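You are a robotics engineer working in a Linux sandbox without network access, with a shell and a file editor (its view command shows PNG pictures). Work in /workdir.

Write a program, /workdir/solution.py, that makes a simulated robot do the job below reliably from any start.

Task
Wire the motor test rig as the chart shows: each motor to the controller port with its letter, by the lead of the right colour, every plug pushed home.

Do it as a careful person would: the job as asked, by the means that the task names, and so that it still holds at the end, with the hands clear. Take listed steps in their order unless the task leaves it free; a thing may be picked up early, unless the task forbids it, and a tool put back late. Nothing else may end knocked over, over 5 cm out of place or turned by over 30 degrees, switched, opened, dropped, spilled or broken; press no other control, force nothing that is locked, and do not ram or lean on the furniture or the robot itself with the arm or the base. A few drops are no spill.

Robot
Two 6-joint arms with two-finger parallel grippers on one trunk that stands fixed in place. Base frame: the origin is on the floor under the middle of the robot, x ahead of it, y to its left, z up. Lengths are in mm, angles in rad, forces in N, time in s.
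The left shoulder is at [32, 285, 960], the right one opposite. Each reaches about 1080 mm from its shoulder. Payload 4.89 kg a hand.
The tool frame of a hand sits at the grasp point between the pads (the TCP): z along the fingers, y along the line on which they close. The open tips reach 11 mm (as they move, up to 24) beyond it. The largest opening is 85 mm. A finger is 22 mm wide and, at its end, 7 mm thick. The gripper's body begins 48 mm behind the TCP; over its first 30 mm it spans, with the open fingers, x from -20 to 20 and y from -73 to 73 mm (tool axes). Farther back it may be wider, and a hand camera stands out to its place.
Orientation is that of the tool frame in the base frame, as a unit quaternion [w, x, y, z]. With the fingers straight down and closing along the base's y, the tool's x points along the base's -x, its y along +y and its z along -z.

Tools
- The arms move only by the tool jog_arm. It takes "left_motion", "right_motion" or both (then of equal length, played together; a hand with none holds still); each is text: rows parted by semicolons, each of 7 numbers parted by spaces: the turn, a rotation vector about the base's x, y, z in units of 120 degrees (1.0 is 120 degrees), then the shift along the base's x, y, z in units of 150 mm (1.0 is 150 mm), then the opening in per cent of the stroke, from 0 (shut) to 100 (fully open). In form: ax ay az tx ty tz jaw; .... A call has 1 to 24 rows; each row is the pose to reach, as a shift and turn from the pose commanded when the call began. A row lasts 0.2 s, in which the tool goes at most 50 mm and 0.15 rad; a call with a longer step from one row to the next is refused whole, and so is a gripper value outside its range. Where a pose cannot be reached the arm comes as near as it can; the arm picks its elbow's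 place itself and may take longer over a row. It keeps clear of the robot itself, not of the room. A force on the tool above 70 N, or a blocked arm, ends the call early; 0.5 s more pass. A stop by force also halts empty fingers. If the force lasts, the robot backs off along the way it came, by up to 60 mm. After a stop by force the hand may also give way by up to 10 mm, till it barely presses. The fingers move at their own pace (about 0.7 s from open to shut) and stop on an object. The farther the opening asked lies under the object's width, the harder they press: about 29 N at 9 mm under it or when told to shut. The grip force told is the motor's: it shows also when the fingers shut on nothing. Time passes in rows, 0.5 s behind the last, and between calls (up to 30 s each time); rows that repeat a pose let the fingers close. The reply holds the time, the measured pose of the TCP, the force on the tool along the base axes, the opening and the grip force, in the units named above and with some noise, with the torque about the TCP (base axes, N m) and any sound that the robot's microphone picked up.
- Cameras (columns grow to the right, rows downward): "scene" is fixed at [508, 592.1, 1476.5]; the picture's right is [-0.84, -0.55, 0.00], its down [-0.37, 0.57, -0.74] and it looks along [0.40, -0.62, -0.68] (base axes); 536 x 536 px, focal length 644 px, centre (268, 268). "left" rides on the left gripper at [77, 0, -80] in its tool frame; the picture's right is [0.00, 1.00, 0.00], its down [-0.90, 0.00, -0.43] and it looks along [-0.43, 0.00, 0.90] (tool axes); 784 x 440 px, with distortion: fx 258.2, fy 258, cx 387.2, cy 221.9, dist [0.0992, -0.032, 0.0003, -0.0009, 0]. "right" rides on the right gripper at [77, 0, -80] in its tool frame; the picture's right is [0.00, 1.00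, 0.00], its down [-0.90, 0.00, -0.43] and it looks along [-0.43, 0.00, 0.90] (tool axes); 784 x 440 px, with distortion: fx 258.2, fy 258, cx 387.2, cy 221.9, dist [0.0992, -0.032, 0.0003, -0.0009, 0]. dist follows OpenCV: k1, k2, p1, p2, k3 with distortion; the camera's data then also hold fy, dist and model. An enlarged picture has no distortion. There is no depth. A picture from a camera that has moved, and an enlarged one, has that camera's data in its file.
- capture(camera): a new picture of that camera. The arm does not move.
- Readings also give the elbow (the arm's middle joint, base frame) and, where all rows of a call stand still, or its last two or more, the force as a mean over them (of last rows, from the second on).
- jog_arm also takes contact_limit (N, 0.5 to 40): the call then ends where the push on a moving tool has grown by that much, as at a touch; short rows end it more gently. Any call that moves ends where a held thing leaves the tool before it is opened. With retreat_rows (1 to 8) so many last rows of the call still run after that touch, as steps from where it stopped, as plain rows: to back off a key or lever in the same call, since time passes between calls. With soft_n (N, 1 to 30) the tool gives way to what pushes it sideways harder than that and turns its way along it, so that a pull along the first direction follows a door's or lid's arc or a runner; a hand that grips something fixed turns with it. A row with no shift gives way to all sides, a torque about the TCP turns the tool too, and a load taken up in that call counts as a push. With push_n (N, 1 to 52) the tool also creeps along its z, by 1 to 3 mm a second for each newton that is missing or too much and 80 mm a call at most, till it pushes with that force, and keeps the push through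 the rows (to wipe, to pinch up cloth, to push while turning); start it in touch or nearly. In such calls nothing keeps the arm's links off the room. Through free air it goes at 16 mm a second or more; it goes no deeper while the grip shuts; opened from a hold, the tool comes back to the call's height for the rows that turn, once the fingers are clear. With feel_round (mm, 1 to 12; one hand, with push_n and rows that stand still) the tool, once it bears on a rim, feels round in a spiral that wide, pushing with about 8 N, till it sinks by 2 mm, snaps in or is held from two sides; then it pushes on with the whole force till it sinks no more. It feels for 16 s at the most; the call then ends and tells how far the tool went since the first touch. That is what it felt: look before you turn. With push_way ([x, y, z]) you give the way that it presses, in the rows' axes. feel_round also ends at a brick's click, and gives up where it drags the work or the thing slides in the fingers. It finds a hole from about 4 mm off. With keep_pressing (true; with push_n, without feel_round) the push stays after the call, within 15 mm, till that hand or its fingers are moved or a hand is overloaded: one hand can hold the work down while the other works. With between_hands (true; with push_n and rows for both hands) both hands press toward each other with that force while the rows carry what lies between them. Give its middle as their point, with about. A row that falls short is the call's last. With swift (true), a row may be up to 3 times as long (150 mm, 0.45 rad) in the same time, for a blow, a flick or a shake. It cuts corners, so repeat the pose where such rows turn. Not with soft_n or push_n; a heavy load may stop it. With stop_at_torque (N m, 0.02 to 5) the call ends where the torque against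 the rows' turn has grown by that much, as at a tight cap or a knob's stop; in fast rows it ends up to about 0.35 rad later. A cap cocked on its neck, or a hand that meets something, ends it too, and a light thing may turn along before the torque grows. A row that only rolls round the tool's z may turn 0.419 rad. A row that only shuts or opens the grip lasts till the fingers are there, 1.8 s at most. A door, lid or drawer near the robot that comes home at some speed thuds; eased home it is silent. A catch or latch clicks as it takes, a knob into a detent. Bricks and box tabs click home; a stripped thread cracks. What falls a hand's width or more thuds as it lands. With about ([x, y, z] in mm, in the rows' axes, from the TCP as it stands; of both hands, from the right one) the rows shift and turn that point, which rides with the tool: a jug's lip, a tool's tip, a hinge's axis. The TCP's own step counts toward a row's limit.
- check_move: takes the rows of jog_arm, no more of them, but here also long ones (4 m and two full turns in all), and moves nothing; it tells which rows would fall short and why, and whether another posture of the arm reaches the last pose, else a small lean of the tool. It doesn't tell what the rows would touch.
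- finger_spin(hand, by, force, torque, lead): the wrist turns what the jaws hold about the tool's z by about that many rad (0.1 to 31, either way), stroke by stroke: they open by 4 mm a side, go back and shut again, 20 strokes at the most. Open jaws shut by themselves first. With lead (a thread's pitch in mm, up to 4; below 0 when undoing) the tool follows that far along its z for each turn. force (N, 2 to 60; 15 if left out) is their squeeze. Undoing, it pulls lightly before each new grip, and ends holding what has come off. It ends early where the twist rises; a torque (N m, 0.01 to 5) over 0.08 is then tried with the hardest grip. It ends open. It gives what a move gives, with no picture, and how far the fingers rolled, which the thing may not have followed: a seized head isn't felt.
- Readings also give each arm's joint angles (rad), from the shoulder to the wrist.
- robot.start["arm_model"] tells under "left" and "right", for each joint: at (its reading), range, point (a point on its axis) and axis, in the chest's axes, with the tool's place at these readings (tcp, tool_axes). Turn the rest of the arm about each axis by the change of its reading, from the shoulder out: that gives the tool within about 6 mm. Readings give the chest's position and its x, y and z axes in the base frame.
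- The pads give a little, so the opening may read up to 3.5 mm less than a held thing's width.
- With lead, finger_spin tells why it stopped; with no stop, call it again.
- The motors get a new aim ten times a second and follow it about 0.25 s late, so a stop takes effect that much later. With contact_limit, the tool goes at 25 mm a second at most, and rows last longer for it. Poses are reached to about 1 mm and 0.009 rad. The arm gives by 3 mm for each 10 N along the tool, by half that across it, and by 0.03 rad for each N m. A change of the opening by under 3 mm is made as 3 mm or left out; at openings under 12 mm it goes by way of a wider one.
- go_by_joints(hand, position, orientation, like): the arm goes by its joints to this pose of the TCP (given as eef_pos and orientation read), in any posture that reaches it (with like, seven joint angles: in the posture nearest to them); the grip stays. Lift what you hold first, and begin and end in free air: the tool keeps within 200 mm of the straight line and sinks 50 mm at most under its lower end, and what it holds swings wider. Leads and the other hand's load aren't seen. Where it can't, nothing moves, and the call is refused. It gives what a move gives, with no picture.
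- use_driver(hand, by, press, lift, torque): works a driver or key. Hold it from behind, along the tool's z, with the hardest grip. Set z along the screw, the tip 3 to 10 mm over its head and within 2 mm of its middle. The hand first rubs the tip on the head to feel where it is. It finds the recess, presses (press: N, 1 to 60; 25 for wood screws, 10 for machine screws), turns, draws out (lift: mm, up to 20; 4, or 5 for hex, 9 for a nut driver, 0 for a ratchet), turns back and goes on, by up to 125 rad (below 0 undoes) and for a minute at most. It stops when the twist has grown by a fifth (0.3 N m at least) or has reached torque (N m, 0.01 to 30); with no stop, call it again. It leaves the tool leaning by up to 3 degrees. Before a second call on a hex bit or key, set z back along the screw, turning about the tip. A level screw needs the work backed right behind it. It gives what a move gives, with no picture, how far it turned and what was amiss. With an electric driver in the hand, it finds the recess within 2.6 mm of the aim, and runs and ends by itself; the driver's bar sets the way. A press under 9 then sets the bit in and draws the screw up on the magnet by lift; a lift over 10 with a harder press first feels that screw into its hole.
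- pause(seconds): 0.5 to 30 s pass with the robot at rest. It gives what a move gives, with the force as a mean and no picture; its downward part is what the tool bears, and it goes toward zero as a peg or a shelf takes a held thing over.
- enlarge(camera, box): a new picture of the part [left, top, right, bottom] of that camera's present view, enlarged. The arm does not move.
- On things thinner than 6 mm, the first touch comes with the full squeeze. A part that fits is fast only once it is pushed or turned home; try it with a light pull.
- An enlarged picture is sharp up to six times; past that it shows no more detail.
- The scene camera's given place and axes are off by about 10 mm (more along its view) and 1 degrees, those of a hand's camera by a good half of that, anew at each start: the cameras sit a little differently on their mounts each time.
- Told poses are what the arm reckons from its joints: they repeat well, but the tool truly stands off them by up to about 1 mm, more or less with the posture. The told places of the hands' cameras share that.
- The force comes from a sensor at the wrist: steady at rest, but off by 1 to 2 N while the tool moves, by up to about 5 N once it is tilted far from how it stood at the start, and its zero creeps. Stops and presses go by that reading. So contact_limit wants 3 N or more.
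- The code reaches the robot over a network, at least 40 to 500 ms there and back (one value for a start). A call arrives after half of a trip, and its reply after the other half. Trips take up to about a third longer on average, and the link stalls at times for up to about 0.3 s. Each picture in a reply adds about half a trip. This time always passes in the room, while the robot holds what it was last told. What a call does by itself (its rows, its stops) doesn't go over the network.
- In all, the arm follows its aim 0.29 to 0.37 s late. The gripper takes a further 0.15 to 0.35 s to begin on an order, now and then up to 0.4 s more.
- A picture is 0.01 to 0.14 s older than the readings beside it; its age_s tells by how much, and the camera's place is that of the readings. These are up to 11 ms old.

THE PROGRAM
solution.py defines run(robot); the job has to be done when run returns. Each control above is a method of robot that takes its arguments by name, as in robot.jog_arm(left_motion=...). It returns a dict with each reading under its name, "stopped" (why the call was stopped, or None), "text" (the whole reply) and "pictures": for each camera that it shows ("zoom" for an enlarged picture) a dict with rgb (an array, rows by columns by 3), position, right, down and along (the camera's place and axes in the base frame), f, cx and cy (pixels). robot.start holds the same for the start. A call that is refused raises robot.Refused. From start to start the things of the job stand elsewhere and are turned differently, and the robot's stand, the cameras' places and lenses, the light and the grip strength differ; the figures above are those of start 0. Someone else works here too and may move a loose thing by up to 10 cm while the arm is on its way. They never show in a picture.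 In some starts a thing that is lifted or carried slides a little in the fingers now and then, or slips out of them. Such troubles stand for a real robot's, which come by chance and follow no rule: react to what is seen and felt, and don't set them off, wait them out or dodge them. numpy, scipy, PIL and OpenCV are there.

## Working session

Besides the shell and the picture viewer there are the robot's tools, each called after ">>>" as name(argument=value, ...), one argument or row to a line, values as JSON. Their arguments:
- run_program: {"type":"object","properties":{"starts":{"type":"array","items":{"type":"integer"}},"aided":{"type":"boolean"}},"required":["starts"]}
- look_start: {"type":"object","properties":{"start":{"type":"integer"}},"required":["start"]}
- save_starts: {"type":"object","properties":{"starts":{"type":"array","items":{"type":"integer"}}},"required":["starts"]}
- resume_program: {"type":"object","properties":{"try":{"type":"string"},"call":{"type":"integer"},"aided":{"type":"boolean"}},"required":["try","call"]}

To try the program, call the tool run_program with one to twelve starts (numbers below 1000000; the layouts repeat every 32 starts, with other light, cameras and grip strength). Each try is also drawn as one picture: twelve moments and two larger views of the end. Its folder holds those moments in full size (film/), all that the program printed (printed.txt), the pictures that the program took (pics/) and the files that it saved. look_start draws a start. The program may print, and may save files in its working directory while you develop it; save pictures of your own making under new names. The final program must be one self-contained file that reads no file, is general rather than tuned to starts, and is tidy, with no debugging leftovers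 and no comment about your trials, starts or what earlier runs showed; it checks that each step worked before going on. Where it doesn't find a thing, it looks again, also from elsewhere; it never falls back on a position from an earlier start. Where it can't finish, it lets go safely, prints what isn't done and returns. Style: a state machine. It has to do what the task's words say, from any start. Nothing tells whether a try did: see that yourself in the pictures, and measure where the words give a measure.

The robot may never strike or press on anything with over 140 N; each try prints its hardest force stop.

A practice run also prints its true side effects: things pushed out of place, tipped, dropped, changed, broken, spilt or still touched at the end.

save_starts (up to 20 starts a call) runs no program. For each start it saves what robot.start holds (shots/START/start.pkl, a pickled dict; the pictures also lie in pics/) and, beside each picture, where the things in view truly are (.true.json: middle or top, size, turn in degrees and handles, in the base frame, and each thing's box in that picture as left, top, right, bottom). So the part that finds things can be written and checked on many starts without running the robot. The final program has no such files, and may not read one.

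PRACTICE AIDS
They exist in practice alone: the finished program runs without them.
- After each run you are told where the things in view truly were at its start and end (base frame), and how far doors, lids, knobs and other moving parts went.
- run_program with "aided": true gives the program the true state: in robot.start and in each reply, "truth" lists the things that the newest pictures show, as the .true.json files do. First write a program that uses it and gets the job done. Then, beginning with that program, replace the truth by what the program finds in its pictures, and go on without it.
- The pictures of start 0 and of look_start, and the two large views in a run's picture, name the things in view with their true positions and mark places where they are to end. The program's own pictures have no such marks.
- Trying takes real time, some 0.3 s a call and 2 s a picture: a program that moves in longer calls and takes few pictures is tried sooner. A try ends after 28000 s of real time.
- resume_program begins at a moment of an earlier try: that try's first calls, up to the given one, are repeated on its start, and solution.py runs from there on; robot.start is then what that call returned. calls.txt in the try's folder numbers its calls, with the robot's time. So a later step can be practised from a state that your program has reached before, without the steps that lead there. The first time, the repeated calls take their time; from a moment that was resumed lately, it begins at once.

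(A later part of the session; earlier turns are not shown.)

```bash
cd /workdir && cat src/b_rig.py src/c_chart.py src/d_leads.py
```

```text
# ---------------------------------------------------------------- the rig

BENCH_HEIGHT = 750.0  # first guess; the rig's sockets give the measured one
PORT_PITCH, MOTOR_PITCH, ROW_GAP = 36.0, 57.0, 60.0
PORT_HEIGHT, MOTOR_HEIGHT = 44.0, 68.0
# Socket mouths, ports first, from left to right. Rig frame: on the bench under the middle port, x to the motors.
SOCKETS = np.array([(0, PORT_PITCH * k, PORT_HEIGHT) for k in (2, 1, 0, -1, -2)]
                   + [(ROW_GAP, MOTOR_PITCH * k, MOTOR_HEIGHT) for k in (2, 1, 0, -1, -2)])
MOTOR_GRIP, MOTOR_DEPTH = (69.5, 0, 61), 43.0  # the TCP's place for lifting the rig, and the width there
RIG_CORNERS = np.array([(x, y, z) for x, z in ((-41, 0), (-41, 12), (45, 70), (100, 66), (112, 42), (112, 0))
                        for y in (-147, 147)])
# Middles and half sizes of the board, the controller, its ports and the motors.
RIG_BOXES = [((35, 0, 5), (76, 146, 5)), ((-10, 0, 17), (25, 100, 17)), ((0, 0, 22), (10, 82, 22)),
             ((72, 0, 31), (26, 138, 31)), ((60, 0, 34), (10, 124, 34))]


def find_slots(view):
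    """Pixel middles of the dark, convex holes in bright patches."""
    grey = blur(view.rgb.min(2), 0.7)
    reach = int(view.f / 25) | 1
    bright = (grey > 0.58 * cv2.dilate(grey, np.ones((reach, reach), np.uint8))) & (grey > 40)
    contours, tree = cv2.findContours(bright.astype(np.uint8), cv2.RETR_CCOMP, cv2.CHAIN_APPROX_NONE)
    middles = []
    for contour, links in zip(contours, tree[0] if contours else ()):
        m = cv2.moments(contour)
        size = m["m00"] / view.f ** 2
        if links[3] >= 0 and 1e-4 < size < 8e-3 and m["m00"] > 0.88 * cv2.contourArea(cv2.convexHull(contour)):
            middles.append((m["m10"] / m["m00"], m["m01"] / m["m00"]))
    return np.array(middles).reshape(-1, 2)


def match_slots(view, slots, rig, tolerance):
    """The sockets that have a slot within tolerance (mm) of where they should show, and those slots."""
    if not len(slots):
        return np.zeros(0, int), slots
    sockets = rig.to_world(SOCKETS)
    apart = np.linalg.norm(view.project(sockets)[:, None] - slots, axis=2) / view.scale(sockets.mean(0))
    seen = np.flatnonzero(apart.min(1) < tolerance)
    return seen, slots[apart.argmin(1)[seen]]


def pair_slots(view, rig):
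    """Like match_slots, for a camera or a rig that may be off by some 30 mm."""
    slots = find_slots(view)
    expected = view.project(rig.to_world(SOCKETS))
    scale = view.scale(rig.to_world(SOCKETS.mean(0)))
    shifts = sorted((s - e for s in slots for e in expected if norm(s - e) < 34 * scale), key=norm) or [np.zeros(2)]
    shift = max(shifts, key=lambda d: len(match_slots(view, slots - d, rig, 7)[0]))
    seen, pixels = match_slots(view, slots - shift, rig, 7)
    if len(seen) < 5 or seen.min() > 4 or seen.max() < 5:
        return seen[:0], pixels[:0]
    warp = cv2.estimateAffine2D(pixels + shift, expected[seen], ransacReprojThreshold=2.5 * scale)[0]
    if warp is None:
        return seen[:0], pixels[:0]
    seen, pixels = match_slots(view, slots @ warp[:, :2].T + warp[:, 2], rig, 3)
    return seen, np.linalg.solve(warp[:, :2], (pixels - warp[:, 2]).T).T


def rig_frame(x):
    return Pose(x[:3], turn(Z * x[3]))


def spot_rig(view):
    """The rig's frame from one picture, or None."""
    slots = find_slots(view)
    best, most = None, 6
    for bench in BENCH_HEIGHT + np.array([0, -25, 25, -50, 50]):
        points = view.on_level(slots, bench + PORT_HEIGHT)
            for steps in (2, 3, 4):
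                if abs(norm(a - b) / steps - PORT_PITCH) > 2.5:
                    continue
                for first in range(5 - steps):
                    middle = a + (b - a) * (2 - first) / steps
                    x = np.r_[middle[:2], bench, azimuth(a - b) - math.pi / 2]
                    count = len(match_slots(view, slots, rig_frame(x), 7)[0])
                    if count > most:
                        best, most = x, count
    if best is None:
        return None
    seen, pixels = match_slots(view, slots, rig_frame(best), 7)
    return rig_frame(least_squares(lambda x: (view.project(rig_frame(x).to_world(SOCKETS[seen])) - pixels).ravel(),
                                   best, loss="soft_l1").x)


def calibrate(views, rig):
    """Fit the rig's frame and how the cameras sit on their mounts to pictures (hand, view) of the slots."""
    matches = [(hand, view, *pair_slots(view, rig)) for hand, view in views]
    matches = [m for m in matches if len(m[2]) >= 5]
    if sum(m[0] == "left" for m in matches) < 3 or sum(m[0] == "right" for m in matches) < 1:
        raise Setback("too few pictures show the rig's sockets")

    def mounts(x):
        return {h: Pose(m[:3], turn(m[3:] / 300)) for h, m in zip(HANDS, x[4:].reshape(2, 6))}

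    def misfit(x):
        sockets, mount, out = rig_frame(x).to_world(SOCKETS), mounts(x), []
        for hand, view, seen, pixels in matches:
            view.pose = view.told @ mount[hand]
            out.append((view.project(sockets[seen]) - pixels).ravel() * (1.0 if hand == "left" else 0.3))
        return np.concatenate(out + [0.15 * x[4:]])

    fit = least_squares(misfit, np.r_[rig.p, azimuth(rig.R[:, 0]), np.zeros(12)], loss="soft_l1", x_scale="jac")
    if np.median(np.abs(misfit(fit.x))) > 1.2:
        raise Setback("the pictures of the rig do not agree")
    return rig_frame(fit.x), mounts(fit.x)


def socket_white(views, rig):
    """The colour in which these pictures show the white sockets."""
    rims = rig.to_world(SOCKETS[:, None] + [[0, 6, 0], [0, -6, 0]]).reshape(-1, 3)
    return np.median(np.vstack([view.sample(rims[view.shows(rims)]) for view in views]), axis=0)


def find_plugs(view, colour, scale):
    """Pixel middles of the patches of a colour that are too thick for a cord."""
    mask = (lead_map(view.rgb, colour, scale) > 0.5).astype(np.uint8)
    return cv2.connectedComponentsWithStats(cv2.morphologyEx(mask, cv2.MORPH_OPEN, disc(3.8 * scale)))[3][1:]


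def track_rig(view, rig, plugs):
    """The rig's frame, brought up to date by its empty slots and its plugs (socket: colour); the sockets seen."""
    scale, yaw = view.scale(rig.to_world(SOCKETS.mean(0))), azimuth(rig.R[:, 0])
    pixels = {c: find_plugs(view, c, scale) for c in set(plugs.values())}
    pixels[None] = find_slots(view)
    filled = np.isin(np.arange(len(SOCKETS)), list(plugs))
    marks = SOCKETS + np.outer(filled, Z) * PLUG_BODY / 2
    found = np.full((len(marks), 1 + max(map(len, pixels.values())), 3), 1e6)
    for k, mark in enumerate(marks):
        points = view.on_level(pixels[plugs.get(k)], rig.p[2] + mark[2])
        found[k, :len(points)] = points

    def pairs(x):
        apart = np.linalg.norm(found - rig_frame(x).to_world(marks)[:, None], axis=2)
        seen = np.flatnonzero(apart.min(1) < 4.5)
        return seen, found[seen, apart.argmin(1)[seen]]

    def merit(x):
        moved = norm(x[:3] - rig.p) + 100 * abs(x[3] - yaw)
        return len(pairs(x)[0]) - moved / 150 - 1.1 * (moved > 12)

    guesses = [np.r_[rig.p, yaw]]
    for k, spin in itertools.product(range(len(marks)), np.arange(-30, 31, 2) * DEG):
        origins = found[k] - turn(Z * (yaw + spin)) @ marks[k]
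        guesses += [np.r_[origin, yaw + spin] for origin in origins if norm(origin - rig.p) < 140]
    best = max(guesses, key=merit)
    seen, points = pairs(best)

    def flat(v):
        return rig_frame([*v[:2], rig.p[2], v[2]])

    def misfit(v):
        # A plug's middle is known far less well than a slot's.
        apart = (flat(v).to_world(marks[seen]) - points) * np.where(filled[seen], 0.1, 1.0)[:, None]
        return np.r_[apart.ravel(), (v - best[[0, 1, 3]]) * [0.15, 0.15, 20]]

    return flat(least_squares(misfit, best[[0, 1, 3]], loss="soft_l1", x_scale=[1, 1, 0.01]).x), list(seen)


# ---------------------------------------------------------------- letters and the chart

STROKES = {"X": [(0, 0, 1, 1), (1, 0, 0, 1)],
           "Y": [(0, 0, .5, .55), (1, 0, .5, .55), (.5, .55, .5, 1)],
           "Z": [(0, 0, 1, 0), (1, .05, 0, .95), (0, 1, 1, 1)],
           "E": [(0, 0, 0, 1), (0, 0, 1, 0), (0, .5, .9, .5), (0, 1, 1, 1)],
           "F": [(0, 0, 0, 1), (0, 0, 1, 0), (0, .52, .9, .52)]}
LETTERS = list(STROKES)
COLOURS = {"red": (.8, .11, .12), "green": (.19, .57, .24), "blue": (.12, .29, .78), "yellow": (.97, .82, .17),
           "white": (1, 1, 1)}
TILE_SPAN, TILE_PITCH = 300.0, 42.3  # between the chart's two columns of letter tiles, and between its rows
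CHART_SHEET = (Pose([0, -37, 0], np.eye(3)), (212, 152, 5))  # its middle and half size, in the chart's frame


def glyph_vector(mask):
    cut = mask[rows.min():rows.max() + 1, columns.min():columns.max() + 1].astype(np.float32)
    small = blur(cv2.resize(cut, (20, 20), interpolation=cv2.INTER_AREA), 1.0)
    return unit(small.ravel() - small.mean())


def letter_scores(ink):
    """How well the main mark in an upright patch (ink is high) fits each letter."""
    rows, columns = ink.shape
    core = ink[rows // 5:-rows // 5, columns // 5:-columns // 5]
    labels, count = ndimage.label(ink > np.mean(np.percentile(core, [8, 92])))
    inner = labels[rows // 4:-rows // 4, columns // 4:-columns // 4]
    if not count or not inner.any():
        return np.zeros(len(LETTERS))
    mark = glyph_vector(labels == np.bincount(inner[inner > 0]).argmax())
    scores = []
    for letter in LETTERS:
        fits = []
        for width in (34, 60):
            drawn = np.zeros((100, 100), np.uint8)
            for x0, y0, x1, y1 in STROKES[letter]:
                cv2.line(drawn, (int(15 + x0 * width), int(15 + y0 * 70)), (int(15 + x1 * width), int(15 + y1 * 70)), 1, 14)
            fits.append(glyph_vector(drawn) @ mark)
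        scores.append(max(fits))
    return np.array(scores)


def assign(scores, names, least, what):
    """Give each row of scores its own name; every one has to be a clear reading."""
    rows, columns = linear_sum_assignment(-scores)
    if scores[rows, columns].min() < least or np.sum(scores.argmax(1) != columns) > 1:
        raise Setback(f"could not read {what}")
    return [names[c] for c in columns]


def read_rig(views, rig):
    """The letters of the five ports and of the five motors, from left to right."""
    right, back = -rig.R[:, 1], rig.R[:, 0]
    ports, motors = np.zeros((2, len(views), 5, len(LETTERS)))
    for (n, view), k in itertools.product(enumerate(views), range(5)):
        patch = sheet(rig.to_world(SOCKETS[k] + [-20, 0, -9]), right, -back, 17, 19, 0.3)
        if view.shows(patch).all():
            ports[n, k] = letter_scores(view.sample(patch).mean(2))
        patch = sheet(rig.to_world(SOCKETS[5 + k] + [-12, 0, -32]), right, -Z, 19, 19, 0.3)
        if view.shows(patch).all() and (view.pose.p - patch[0, 0]) @ back < -60:
            motors[n, k] = letter_scores(-view.sample(patch).mean(2))
    return (assign(ports.max(0), LETTERS, 0.5, "the ports' letters"),
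            assign(motors.max(0), LETTERS, 0.5, "the motors' letters"))


def find_tiles(view):
    """Pixel middles of the chart's letter tiles as five rows (top first) of two (left first)."""
    rgb = blur(view.rgb, 0.8)
    paper = cv2.dilate(rgb.mean(2), np.ones((61, 61), np.uint8))
    dark = (rgb.max(2) + np.ptp(rgb, axis=2) < 0.55 * paper).astype(np.uint8)
    contours, tree = cv2.findContours(cv2.morphologyEx(dark, cv2.MORPH_OPEN, disc(1)), cv2.RETR_CCOMP,
                                      cv2.CHAIN_APPROX_NONE)
    tiles = []
    for contour, links in zip(contours, tree[0] if contours else ()):
        m = cv2.moments(contour)
        if links[3] < 0 <= links[2] and 1e-3 < m["m00"] / view.f ** 2 < 5e-2:
            sides = cv2.minAreaRect(contour)[1]
            if m["m00"] > 0.7 * sides[0] * sides[1] and max(sides) < 2.6 * min(sides):
                tiles.append((m["m10"] / m["m00"], m["m01"] / m["m00"]))
    tiles, columns = np.array(tiles).reshape(-1, 2), []
    height = view.rays(tiles)[:, 2] / np.linalg.norm(view.rays(tiles), axis=1)
    for top, bottom in itertools.permutations(range(len(tiles)), 2):
        line = tiles[bottom] - tiles[top]
        share = (tiles - tiles[top]) @ line / (line @ line)
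        off = np.linalg.norm(tiles - tiles[top] - share[:, None] * line, axis=1)
        on = np.flatnonzero((off < 0.03 * norm(line)) & (share > -0.01) & (share < 1.01))
        if height[top] > height[bottom] and len(on) == 5 and np.abs(np.diff(np.sort(share[on])) - 0.25).max() < 0.09:
            columns.append(tiles[on[np.argsort(share[on])]])
    if len(columns) != 2:
        raise Setback("could not find the chart")
    if cross(view.rays(columns[0][2]), view.rays(columns[1][2]))[2] > 0:
        columns.reverse()
    return np.stack(columns, axis=1)


def read_chart(view):
    """The lead colour for each letter, and the chart's frame (x right, y down the sheet)."""
    pixels = find_tiles(view)
    tiles = np.array([[(side * TILE_SPAN / 2, row * TILE_PITCH, 0) for side in (-1, 1)] for row in range(-2, 3)])
    lens = np.array([[view.f, 0, view.centre[0]], [0, view.f, view.centre[1]], [0, 0, 1]])
    _, rotvec, shift = cv2.solvePnP(tiles.reshape(-1, 3), pixels.reshape(-1, 2), lens, None)
    chart = view.pose @ Pose(shift.ravel(), turn(rotvec))
    right, down = chart.R[:, 0], chart.R[:, 1]
    letters, colours = [], []
    for row in tiles:
        letters.append(np.mean([letter_scores(view.sample(sheet(tile, right, down, 30, 35, 0.5)).mean(2))
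                                for tile in chart.to_world(row)], axis=0))
        band = np.median(view.sample(sheet(chart.to_world(row.mean(0)), right, down, 220, 36, 1.5)), axis=1)
        tints = band / np.percentile(band, 90, axis=0)
        stripe = tints[np.argsort(np.ptp(tints, axis=1))[-4:]].mean(0)
        colours.append([unit(stripe) @ unit(c) for c in COLOURS.values()])
    return dict(zip(assign(np.array(letters), LETTERS, 0.5, "the chart's letters"),
                    assign(np.array(colours), list(COLOURS), 0.9, "the chart's colours"))), chart


# ---------------------------------------------------------------- leads on the bench

def hue_gap(rgb, colour):
    """Angle between each pixel's colour and a given one."""
    length = np.linalg.norm(rgb, axis=-1) + 1e-3
    return np.arccos(np.clip(rgb @ unit(colour).astype(np.float32) / length, -1, 1))


def ground(level, scale):
    """The median of a 0..1 image over some 50 mm round each pixel."""
    shrink = min(1.0, 0.5 / scale)
    small = cv2.resize(np.clip(level, 0, 1) * 255, None, fx=shrink, fy=shrink, interpolation=cv2.INTER_AREA)
    small = cv2.medianBlur(small.astype(np.uint8), max(3, int(50 * scale * shrink) | 1))
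    return cv2.resize(small.astype(np.float32) / 255, level.shape[::-1])


def lead_map(rgb, colour, scale):
    """How much each pixel looks like a slim thing of this colour (0..1), at scale pixels per mm."""
    rgb = blur(rgb, max(0.6, 0.4 * scale))
    gap = hue_gap(rgb, COLOURS[colour])
    if colour == "white":
        level = rgb.min(2) / (1.3 * WHITE) / (1 + (gap / (7 * DEG)) ** 2)
        return np.clip(np.log((level + 0.02) / np.maximum(ground(level, scale) + 0.02, 0.18)) / 0.7, 0, 1)
    level = np.clip(rgb.max(2) / (0.1 * WHITE) - 0.6, 0, 1) / (1 + (gap / (11 * DEG)) ** 4)
    return np.clip(level - ground(level, scale), 0, 1)


FAR = 170  # no point of a cord is farther from a plug


def spread(seeds, mask):
    """Distance in pixels from the seeds, measured inside the mask."""
    distance = np.where(seeds, 0, FAR).astype(np.float32)
    reached = seeds.astype(np.uint8)
    for step in range(1, FAR):
        grown = cv2.dilate(reached, disc(1) if step % 3 else None) & mask
        distance[(grown > 0) & (reached == 0)] = step
        reached |= grown
    return distance


# Points along a cord; there, its azimuth toward the nearer plug, its straightness and its length to that plug;
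# whether part of the lead is under the rig; how much it looks like a whole lead.
Lead = collections.namedtuple("Lead", "spots courses straight from_plug pinned score")


class BenchMap:
    """The bench from straight above, one pixel a mm, made from one picture."""

    def __init__(self, view, centre, rig, chart):
        self.points = sheet(np.r_[centre[:2], rig.p[2] + 2], -Y, -X, 720, 520, 1.0)
        rgb, self.seen = view.sample(self.points), view.shows(self.points)
        outline = self.cells(view.on_level(view.project(rig.to_world(RIG_CORNERS)), rig.p[2]))
        self.rig = cv2.fillConvexPoly(np.zeros(self.seen.shape, np.uint8), cv2.convexHull(outline.astype(np.int32)), 1)
        paper = chart @ CHART_SHEET[0]
        eye = paper.to_local(view.pose.p)
        enter, leave = crossing(eye, paper.to_local(self.points) - eye, np.add(CHART_SHEET[1], 3))
        self.seen &= (self.rig == 0) & ((enter > leave) | (leave < 0))
        plain = self.seen & (hue_gap(rgb, COLOURS["white"]) < 12 * DEG)
        if plain.sum() < 2000:
            raise Setback("the picture does not show the bench")
        bench = np.median(rgb[plain], axis=0)
        rgb[~self.seen] = bench
        self.maps = {c: lead_map(rgb, c, 1.0) for c in COLOURS}
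        self.masks = {c: (m > 0.5).astype(np.uint8) for c, m in self.maps.items()}
        self.clutter = np.maximum.reduce([cv2.dilate(m, disc(1)) for m in self.masks.values()]).astype(np.float32)
        rgb = blur(rgb, 2.0)
        floor = (rgb @ [1.0, -1.25, 0] > 0) & self.seen
        beyond = floor.sum(1) > np.maximum(0.55 * self.seen.sum(1), 40)
        self.edge = self.points[beyond, 0, 0].max(initial=0.0)
        self.bare = self.seen & (hue_gap(rgb, bench) < 8 * DEG) & (rgb.max(2) > 0.4 * bench.max()) & (self.clutter == 0)

    def cells(self, points):
        """Column and row of points on the bench."""
        return (self.points[0, 0, :2] - np.asarray(points)[..., :2])[..., ::-1]

    def lead(self, colour):
        """The lead of a colour, or None if nothing in view looks like it."""
        own = cv2.morphologyEx(self.masks[colour], cv2.MORPH_CLOSE, disc(1))
        others = np.maximum.reduce([m for c, m in self.masks.items() if c != colour])
        joined = own | cv2.dilate(others, disc(2)) & cv2.morphologyEx(cv2.dilate(own, disc(2)), cv2.MORPH_CLOSE, disc(9))
        thickness = cv2.distanceTransform(own, cv2.DIST_L2, 5)
        plugs = cv2.morphologyEx(own, cv2.MORPH_OPEN, disc(5))
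        level = blur(self.maps[colour], 1.5)
        gy, gx = np.gradient(level)
        xx, yy, xy = blur(gx * gx, 4), blur(gy * gy, 4), blur(gx * gy, 4)
        across = 0.5 * np.arctan2(2 * xy, xx - yy)
        straight = np.hypot(xx - yy, 2 * xy) / (xx + yy + 1e-6)
        cell = np.stack(np.meshgrid(np.arange(own.shape[1]), np.arange(own.shape[0])), -1)
        step = np.stack([np.cos(across), np.sin(across)], -1)
        cord = ((level >= sample(level, cell + step)) & (level >= sample(level, cell - step)) & (straight > 0.5)
                & (thickness > 0.9) & (cv2.dilate(plugs, disc(3)) == 0))
        labels, count = ndimage.label(joined | cv2.dilate(self.rig, disc(3)), np.ones((3, 3)))
        length, bulk = (np.bincount(labels[m > 0], minlength=count + 1) for m in (cord, plugs))
        score = np.minimum(length, 280) - 0.3 * np.abs(bulk - 600) - 1000 * (bulk < 120)
        score[0] = -np.inf
        best = score.argmax()
        pinned = bool(np.any(labels[self.rig > 0] == best))
        if score[best] < -30 or length[best] < (25 if pinned else 70):
            return None
        whole = (labels == best) & joined
        rows, columns = np.nonzero(whole)
        cut = np.s_[rows.min():rows.max() + 1, columns.min():columns.max() + 1]
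        from_plug = np.zeros(own.shape)
        from_plug[cut] = spread(plugs[cut] & whole[cut], whole[cut])
        cord &= (whole > 0) & (from_plug < FAR)
        spots, distance = self.points[cord], from_plug[cord]
        courses = -across[cord]
        apart = spots[None] - spots[:, None]
        ahead = apart[..., 0] * np.cos(courses)[:, None] + apart[..., 1] * np.sin(courses)[:, None]
        rising = np.sum(ahead * (distance - distance[:, None]) * (np.linalg.norm(apart, axis=2) < 8), axis=1) > 0
        return Lead(spots, wrap(courses + math.pi * rising), straight[cord], distance, pinned, score[best])

    def unfit(self, colour, later):
        """How bad each pixel is as a place for the lead of a colour; it may lie on leads that are taken later."""
        own, beneath = (cv2.dilate(np.maximum.reduce([self.masks[c] for c in colours]), disc(7)) > 0
                        for colours in ([colour], [colour, *later]))
        taken = cv2.dilate(np.where(self.bare | own, 0, np.where(beneath, 0.25, 1)).astype(np.float32), disc(5))
        return taken + np.float32(4) * ((cv2.dilate(self.rig, disc(20)) > 0) | (self.points[..., 0] < self.edge + 20))

    def crowding(self, spot, course):
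        """How much of the fingers' way round a spot on a cord is taken by leads (0..1)."""
        across = heading(course + math.pi / 2)
        cells = self.cells([sheet(spot + side * 11.5 * across, across, heading(course), 12, 28, 2.0) for side in (-1, 1)])
        return float(np.mean(sample(self.clutter, cells)))

    def crossed(self, colour, spot, course, length):
        """Whether another lead crosses the cord between a spot and its plug."""
        cells = self.cells(spot + np.arange(0, length + 15, 2.0)[:, None] * heading(course))
        return any(np.sum(sample(mask, cells)) > 1 for c, mask in self.masks.items() if c not in (colour, "white"))


def hooked_lead(views, colour, others, points, level):
    """Those of the points that lie on another lead which hangs on the lead of this colour; the bench is at level."""
    scales = [view.scale(points.mean(0)) for view in views]
    maps = {c: [cv2.dilate(lead_map(view.rgb, c, scale), disc(2 * scale)) for view, scale in zip(views, scales)]
            for c in (colour, *others)}

    def aloft(tints):
        found = points
        for view, tint in zip(views, tints):
            found = found[view.shows(found) & (view.sample(found, tint) > 0.5)]
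        for (view, _), (other, tint) in itertools.permutations(zip(views, tints), 2):
            below = view.on_level(view.project(found), level)
            found = found[~other.shows(below) | (other.sample(below, cv2.dilate(tint, disc(2))) < 0.3)]
        return found

    own, hooked = aloft(maps[colour]), points[:0]
    for c in others if len(own) else ():
        found = aloft([tint * (1 - mine) for tint, mine in zip(maps[c], maps[colour])])
        apart = cKDTree(own).query(found)[0]
        if len(found): print("  aloft", c, len(own), len(found), np.sum(apart < 25), np.sum(apart < 60))  #dbg
        if np.sum(apart < 25) > 12 and len(found) > max(70, len(hooked)):
            hooked = found
    return hooked
```

```bash
cd /workdir && cat src/e_room.py src/f_plug.py
```

```text
# ---------------------------------------------------------------- keeping clear

class Room:
    """What the arms must keep clear of: the bench, the rig, the chart and each other."""

    def __init__(self, hands):
        self.hands, self.rig, self.chart = hands, None, None

    def boxes(self):
        rig = self.rig
        out = [(rig @ Pose(middle, np.eye(3)), half) for middle, half in RIG_BOXES]
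        out.append((Pose([rig.p[0] + 360, 0, rig.p[2] - 25], np.eye(3)), (500, 1500, 25)))
        if self.chart is None:
            out.append((Pose(rig.p + [350, -80, 170], np.eye(3)), (150, 260, 170)))
        else:
            out.append((self.chart @ CHART_SHEET[0], CHART_SHEET[1]))
            out.append((Pose(np.r_[self.chart.p[:2] + [60, 0], rig.p[2] + 40], np.eye(3)), (110, 212, 40)))
        return out

    def clearance(self, hand, pose, gap=None, other=None):
        """Least distance of an arm to the room and to the other arm's balls."""
        balls = arm_balls(hand, pose, self.hands.opening[hand] if gap is None else gap)
        if balls is None:
            return -100.0
        room = min(room_to_box(balls, frame, half) for frame, half in self.boxes())
        return room if other is None else min(room, room_between(balls, other))

    def other_arm(self, hand):
        other = OTHER[hand]
        return arm_balls(other, self.hands.aim[other], self.hands.opening[other], self.hands.joints(other))

    def ways(self, hand, stops):
        """Poses along a hand's way through some stops, or None if one of these is out of reach."""
        joints = [self.hands.joints(hand)] + [joints_for(hand, stop) for stop in stops]
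        if any(q is None for q in joints):
            return None
        legs = [route(hand, *leg) for leg in zip([self.hands.aim[hand], *stops], stops, joints)]
        return [leg(s) for leg in legs for s in np.linspace(0, 1, 11)[1:]]

    @staticmethod
    def freest(choices, clearance, at_start, at_goal, enough):
        """The first way that keeps clear enough, else the clearest; it may be as tight as its start."""
        enough = min(enough, at_goal - 3, max(at_start - 3, 2.0))
        best, most = None, min(0.0, max(at_start - 1, -40.0))
        for choice in choices:
            clear = clearance(choice)
            if clear > most:
                best, most = choice, clear
            if best is not None and most >= enough:
                break
        if best is None:
            raise Setback("there is no free way")
        return best

    def travel(self, hand, goal, avoid=np.zeros((0, 4)), **options):
        """Move one hand to a goal, by a detour if the straight way comes too near to something."""
        start, other = self.hands.aim[hand], np.vstack([self.other_arm(hand), avoid])
        middle = start.toward(goal, 0.5)
        aside = Y if hand == "left" else -Y
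        detours = [[], [goal.backed(70)], [start.backed(70)], [start.backed(70), goal.backed(70)]]
        detours += [[middle.shifted(v)] for v in (100 * Z, -120 * X, 100 * Z - 120 * X, 150 * aside - 80 * X)]
        detours += [[start.shifted(v), goal.shifted(v)] for v in (100 * Z - 60 * X, -150 * X)]
        detours += [[start.backed(70), self.home(hand), goal.backed(70)], [self.home(hand)]]

        def least(poses):
            return min(self.clearance(hand, pose, other=other) for pose in poses) if poses else -100.0

        for stop in self.freest(detours, lambda stops: least(self.ways(hand, stops + [goal])),
                                least([start]), least([goal]), 25.0):
            self.hands.move(hand, stop, speed=options.get("speed", 220.0))
        self.hands.move(hand, goal, **options)

    def pair_clearance(self, left, right, margin=0.03):
        """Least distance of both arms to the room and to each other at these two poses."""
        if min(ease("left", left), ease("right", right)) < margin:
            return -100.0
        balls = arm_balls("right", right, self.hands.opening["right"])
        return min(self.clearance("left", left, other=balls), self.clearance("right", right))

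    def together(self, left, right, **options):
        """Move both hands at once, by a detour if the straight ways come too near to something."""
        start = [self.hands.aim[hand] for hand in HANDS]
        middle = [a.toward(b, 0.5) for a, b in zip(start, (left, right))]
        shifts = [(-60 * X,) * 2, (50 * Z - 50 * X,) * 2, (-40 * X, -40 * X - 50 * Y), (-130 * X,) * 2]
        detours = [[]] + [[[pose.shifted(v) for pose, v in zip(middle, pair)]] for pair in shifts]

        def least(detour):
            ways = [self.ways(hand, list(stops)) for hand, stops in zip(HANDS, zip(*detour, (left, right)))]
            return min(self.pair_clearance(*pair, 0.0) for pair in zip(*ways)) if all(ways) else -100.0

        for stop in self.freest(detours, least, self.pair_clearance(*start, 0.0), self.pair_clearance(left, right), 15.0):
            self.hands.go(*stop, **options)
        self.hands.go(left, right, **options)

    def home(self, hand):
        if hand == "left":
            return Pose([self.rig.p[0] - 200, 400, self.rig.p[2] + 290], leaning(0, 20 * DEG))
        return Pose([self.rig.p[0] - 200, -300, self.rig.p[2] + 290], leaning(0.2, 20 * DEG))

    def make_way(self, hand):
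        """Take an empty hand well out of the other one's way."""
        self.travel(hand, self.home(hand).shifted(MIRROR[hand] @ [-60, -240, 60]))

    def look_from(self, hand, target, toward, lean, distance, width, above=12 * DEG, avoid=np.zeros((0, 4))):
        """A picture of a target from the free viewpoint that is most like the one asked for."""
        other = np.vstack([self.other_arm(hand), avoid])
        changes = itertools.product((0, 8, -8, 16, -16, 24, 34), (0, 12, -12, 25, -25, 40, -40), (0, 30, 70, 130))
        for tilt, swing, back in sorted(changes, key=lambda c: abs(c[0]) + abs(c[1]) + 0.3 * c[2]):
            pose = viewpoint(target, toward + swing * DEG, lean + tilt * DEG, distance + back, above)
            if ease(hand, pose) > 0.06 and self.clearance(hand, pose, other=other) > 25:
                self.travel(hand, pose, avoid, rest=2)
                return self.hands.look(hand, target, width)
        raise Setback(f"the {hand} camera has no free viewpoint")


# ---------------------------------------------------------------- plugs

# Plug frame: in the middle of the body's front face, z along the blade, x across the broad faces' width.
PLUG_WIDE, PLUG_THIN, PLUG_BODY, BLADE = 15.0, 10.0, 17.0, 7.0
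PLUG_PARTS = [(np.array([0, 0, -PLUG_BODY / 2]), np.array([PLUG_WIDE, PLUG_THIN, PLUG_BODY]) / 2),
              (np.array([0, 0, BLADE / 2]), np.array([11.8, 4.8, BLADE]) / 2),
              (np.array([0, 0, -PLUG_BODY - 12]), np.array([2.6, 2.6, 12]))]
PINCH = 4.5  # so much of the body's front end is between the right fingers
BEVEL = 0.15
PLUG_MIDDLE = PLUG_PARTS[0][0]
FLIP = Pose(np.zeros(3), turn(Z * math.pi))  # a plug looks the same from behind


def plug_edges():
    """Points on the edges of body and blade, with each edge's direction, its two faces' normals and its part."""
    rows = []
    for part, (middle, half) in enumerate(PLUG_PARTS[:2]):
        for along in range(3):
            first, second = np.eye(3)[(along + 1) % 3], np.eye(3)[(along + 2) % 3]
            for a, b in itertools.product((first, -first), (second, -second)):
                if part == 0 or (a + b)[2] >= 0:
                    rows += [(middle + (a + b) * (half - BEVEL) + t * np.eye(3)[along], np.eye(3)[along], a, b, [part] * 3)
                             for t in np.linspace(1.2 - half[along], half[along] - 1.2, int(half[along] * 1.2) + 1)]
    points, directions, first, second, part = np.array(rows).transpose(1, 0, 2)
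    return points, directions, first, second, part[:, 0]


PLUG_EDGES = plug_edges()


def finger_boxes(tool, gap):
    """Frames and half sizes of a hand's two finger ends, with a little to spare."""
    return [(tool @ Pose([0, side * (gap / 2 + 4), TIP - 24], np.eye(3)), np.array([12.2, 3.7, 25.2])) for side in (-1, 1)]


def visible_edges(view, plug, fingers=(), with_blade=False):
    """The plug's edge points in view, their outward normals in the picture, and which are on its outline."""
    points, directions, first, second, part = PLUG_EDGES
    sight = plug.to_local(view.pose.p) - points
    sight /= np.linalg.norm(sight, axis=1, keepdims=True)
    facing = np.column_stack([np.sum(first * sight, 1), np.sum(second * sight, 1)])
    outline = facing.min(1) < 0
    shown = np.where(outline, facing.max(1) > 0, facing.min(1) > 0.15)
    start = points + (BEVEL + 0.05) * (first + second)
    for frame, half in fingers:
        enter, leave = crossing(frame.to_local(plug.to_world(start)), sight @ plug.R.T @ frame.R, half)
        shown &= (enter > leave) | (leave < 0)
    for n, (middle, half) in enumerate(PLUG_PARTS):
        enter, leave = crossing(start - middle, sight, half)
        shown &= (enter > leave) | (leave < 0) & (n < 2)
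        outline &= (enter > leave) | (part == n) if with_blade else part == 0
    world = plug.to_world(points)
    shown &= view.shows(world)
    pixels = view.project(world[shown])
    along = view.project(plug.to_world(points + directions)[shown]) - pixels
    normals = along[:, ::-1] * [1, -1] / (np.linalg.norm(along, axis=1, keepdims=True) + 1e-9)
    outward = view.project(plug.to_world(points + first + second)[shown]) - pixels
    normals *= np.where(np.sum(normals * outward, 1, keepdims=True) < 0, -1, 1)
    return world[shown], pixels, normals, outline[shown]


class Sighting:
    """A picture, prepared for finding plugs of one colour near a point."""

    def __init__(self, view, colour, near, fingers=()):
        self.view, self.scale, self.fingers = view, view.scale(near), fingers
        self.map, self.with_blade = lead_map(view.rgb, colour, self.scale), colour == "white"
        self.tones = np.sqrt(blur(view.rgb, max(0.5, 0.12 * self.scale)) / WHITE + 0.01)
        thick = cv2.erode(blur(self.map, 0.7 * self.scale), disc(2.8 * self.scale))
        self.solid = blur(thick, 1.5 * self.scale) * view.clear

    def edge_offsets(self, plug, slip, reach, fine):
        """How far (mm) the picture's edges lie from the plug's, and how clear they are."""
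        world, pixels, normals, outline = visible_edges(self.view, plug, self.fingers, self.with_blade)
        if not fine:
            world, pixels, normals, outline = world[outline], pixels[outline], normals[outline], outline[outline]
        step, side = (0.125, 3) if fine else (0.5, 3)
        steps = np.arange(-round(reach / step) - side, round(reach / step) + side + 1) * step
        if not len(world):
            return world, normals, np.zeros(0), np.zeros(0)
        lines = pixels[:, None] + (slip + normals[:, None] * steps[:, None]) * self.scale

        def fall(profile):
            count = len(steps) - 2 * side
            return sum(profile[:, side - k:][:, :count] - profile[:, side + k:][:, :count]
                       for k in range(1, side + 1)) / side

        if fine:
            contrast = np.linalg.norm(fall(sample(self.tones, lines)), axis=2)
            strength = contrast / (contrast.max(1, keepdims=True) + 0.03)
        else:
            strength = np.maximum(fall(sample(self.map, lines)), 0)
        offsets = steps[side:-side]
        strength = strength * np.exp(-0.5 * (offsets / reach) ** 2)
        best = strength.argmax(1)
        peak = np.maximum(strength - 0.7 * strength.max(1, keepdims=True), 0)
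        peak *= np.abs(np.arange(len(offsets)) - best[:, None]) <= side
        return world, normals, peak @ offsets / (peak.sum(1) + 1e-9), strength.max(1)

    def fill(self, plug, slip=0.0):
        """How well the colour fills the plug's body and stops at its outline (0..1)."""
        _, pixels, normals, outline = visible_edges(self.view, plug, self.fingers, self.with_blade)
        if outline.sum() < 6:
            return 0.0
        inside, outside = (sample(self.map, pixels[outline] + self.scale * (slip + d * normals[outline]))
                           for d in (-1.2, 1.5))
        return float(np.mean(inside) - np.mean(outside))

    def tail(self, plug, slip=0.0):
        """How well the colour shows where the cord leaves the plug (0..1)."""
        pixels = self.view.project(plug.to_world([(0, 0, -PLUG_BODY - d) for d in (4, 8, 12, 16)]))
        return float(np.mean(sample(self.map, pixels + self.scale * slip)))


# A plug's pose; by how much (mm) each picture shows it aside of that; the share of its edges found in each.
Fit = collections.namedtuple("Fit", "plug slips agreement")


def fit_plug(sightings, plug, reaches, fine, firmness=(0.02,) * 6, slips=()):
    """Move a plug pose until its edges lie on the pictures'; firmness holds it to where it began.

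    Each picture may slip a little as a whole, so that a swing or a camera's error does not twist the result.
    """
    start, count = plug, len(sightings)
    slips = np.vstack([np.reshape(slips, (-1, 2)), np.zeros((count - len(slips), 2))])
    firmness = np.r_[firmness, np.full(2 * count, 0.4 if count > 1 else 1e3)]
    for reach in reaches:
        middle, rows, offsets, weights = plug.to_world(PLUG_MIDDLE), [], [], []
        for n, sighting in enumerate(sightings):
            world, normals, offset, strength = sighting.edge_offsets(plug, slips[n], reach, fine)
            camera = sighting.view.pose
            v = camera.to_local(world)
            push = np.column_stack([normals, -np.sum(normals * v[:, :2], 1) / v[:, 2]]) @ camera.R.T
            push *= (sighting.view.f / sighting.scale / v[:, 2])[:, None]
            rows.append(np.hstack([push @ plug.R, np.cross(world - middle, push) @ plug.R / 10,
                                   np.kron(np.eye(count)[n], normals)]))
            offsets.append(offset)
            weights.append(strength ** 2)
        ends = np.cumsum([len(offset) for offset in offsets])
        rows, offsets, weights = np.vstack(rows), np.concatenate(offsets), np.concatenate(weights)
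        drift = np.r_[(middle - start.to_world(PLUG_MIDDLE)) @ plug.R, 10 * turn_between(start.R, plug.R) @ plug.R,
                      slips.ravel()]
        change = np.zeros(len(drift))
        for tolerance in (reach, reach / 2, reach / 4, reach / 4):
            trust = weights / (1 + ((offsets - rows @ change) / tolerance) ** 2)
            change = np.linalg.solve(rows.T * trust @ rows + np.diag(firmness + 0.03),
                                     rows.T * trust @ offsets - firmness * drift)
        plug = plug.turned(plug.R @ change[3:6] / 10, middle).shifted(plug.R @ change[:3])
        slips += change[6:].reshape(-1, 2)
        found = np.split(np.sqrt(weights) * (np.abs(offsets - rows @ change) < 0.3), ends[:-1])
    return Fit(plug, slips, np.array([part.sum() / max(len(part), 1) for part in found]))


def polish(sightings, fit, reaches=(1.0, 0.7, 0.7, 0.5)):
    """The best of several fits that begin a little turned about the plug's axis."""
    fits = [fit_plug(sightings, fit.plug @ Pose(np.zeros(3), turn(Z * spin * DEG)), reaches, True, slips=fit.slips)
            for spin in (0, -4, 4, -9, 9)]
    return max(fits, key=lambda fit: fit.agreement.mean())


def plug_places(sightings, middle, reach, floor=0.05):
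    """Points within reach (mm) of a middle where the pictures show something as thick as a plug, the best first."""
    steps = np.arange(-reach, reach + 1, max(3.0, reach / 50))
    grid = middle + np.stack(np.meshgrid(steps, steps, steps, indexing="ij"), -1)
    score = np.prod([floor + s.view.sample(grid, s.solid) * s.view.shows(grid) for s in sightings], 0)
    peaks = (score == ndimage.maximum_filter(score, 7)) & (score > (floor + 0.2) ** len(sightings))
    score *= 1 - 0.25 * np.linalg.norm(grid - middle, axis=-1) / reach
    return grid[peaks][np.argsort(-score[peaks])]


def find_plug(sightings, expected, reach, askew):
    """The best fit for a plug within reach (mm) of the expected one and tilted by up to askew from it; its score."""
    window = sheet(np.zeros(2), np.array([1, 0]), np.array([0, 1]), 17, 17, 1.0).reshape(-1, 2) + 0.5
    tilts = [np.zeros(3)] + [angle * way for angle in np.arange(0.5, askew + 0.1, 0.5)
                             for way in RING[::1 if math.sin(angle) > 0.7 else 2]]
    turns = [expected.R @ turn(tilt) @ turn(Z * spin) for tilt in tilts for spin in np.arange(4) * math.pi / 4]
    best = (0.0, None)
    for place in plug_places(sightings, expected.to_world(PLUG_MIDDLE), reach)[:6]:
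        masses = [sample(s.solid, s.view.project(place) + window * s.scale) ** 2 + 1e-6 for s in sightings]
        slips = [mass @ window / mass.sum() for mass in masses]
        poses = [Pose(place - R @ (PLUG_MIDDLE + d * Z), R) for R in turns for d in (0, 3)]

        def looks(pose, slips):
            return np.mean([0.5 * s.fill(pose, d) + 0.3 * s.tail(pose, d) for s, d in zip(sightings, slips)])

        for pose in sorted(poses, key=lambda p: -looks(p, slips))[:10 if askew < 1 else 24]:
            fit = fit_plug(sightings, pose, (5, 3, 2, 2), False, slips=slips)
            for plug in (fit.plug, fit.plug.backed(3)):
                fine = fit_plug(sightings, plug, (1.5, 1.0, 0.7), True, slips=fit.slips)
                merit = fine.agreement.mean() + looks(fine.plug, fine.slips) - 0.03 * max(0, np.abs(fine.slips).max() - 2)
                best = max(best, (merit, fine), key=lambda pair: pair[0])
    merit, fit = best
    if fit is not None:
        plug = fit.plug if fit.plug.R[:, 0] @ expected.R[:, 0] > 0 else fit.plug @ FLIP
        fit = polish(sightings, fit._replace(plug=plug))
    return fit, merit


def slide(sighting, plug, across):
    """How far a plug has slid along its axis between fingers that close in a direction across it."""
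    firmness = np.r_[np.where(np.abs(across @ plug.R[:, :2]) > 0.7, 0.02, 3.0), 0.02, 50, 50, 50]
    fits = [fit_plug([sighting], plug.backed(-far), (1.0, 0.7, 0.5), True, firmness) for far in np.arange(-6, 10, 1.5)]
    slides = [plug.to_local(fit.plug.p)[2] for fit in fits]
    return slides[np.argmax([fit.agreement[0] + 0.5 * sighting.fill(fit.plug) - 0.015 * abs(far)
                             for fit, far in zip(fits, slides)])]


def cord_behind(sightings, plug, length):
    """The point of the cord that far behind a plug, and the cord's direction there toward the plug."""
    along = np.arange(6, length + 12, 2.0)[:, None]
    bends = sheet(np.zeros(3), X, Y, 1.7, 1.7, 0.03).reshape(-1, 1, 3) / length
    bends = bends[np.linalg.norm(bends[:, 0], axis=1) < 0.85 / length]
    angle = 2 * np.linalg.norm(bends, axis=2, keepdims=True) * along + 1e-6
    aside = 2 * bends * along ** 2 * (1 - np.cos(angle)) / angle ** 2
    arcs = plug.to_world(aside - Z * (PLUG_BODY + along * np.sin(angle) / angle))
    best = arcs[np.prod([s.view.sample(arcs, blur(s.map, 1.5 * s.scale)) for s in sightings], 0).sum(1).argmax()]
    at = np.abs(along[:, 0] - length).argmin()
    return best[at], unit(best[at - 1] - best[at + 1])


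def squared(plug, across):
    """A plug turned so that the faces nearest to being square to a direction are so exactly."""
    shares = across @ plug.R
    axis = np.abs(shares).argmax()
    return plug.turned(cross(plug.R[:, axis] * np.sign(shares[axis]), across), plug.to_world(PLUG_MIDDLE))


def nose_grip(slant):
    """The tool pose in the plug's frame that pinches the narrow faces' front end, from the side and a little above."""
    R = axes(math.sin(slant) * Z - math.cos(slant) * Y, Z)
    return Pose(-PINCH * Z - R @ [-11, 0, TIP - 9], R)


def plug_grip(slant, side, short=3.0):
    """The tool pose in the plug's frame: slanted from the plug's axis toward one side, the camera by the blade.

    The fingers' foremost corners stay short of the body's front face by so many mm.
    """
    R = axes(math.cos(slant) * Z - math.sin(slant) * side, Z)
    return Pose(-short * Z - R @ [11, 0, TIP], R)
```

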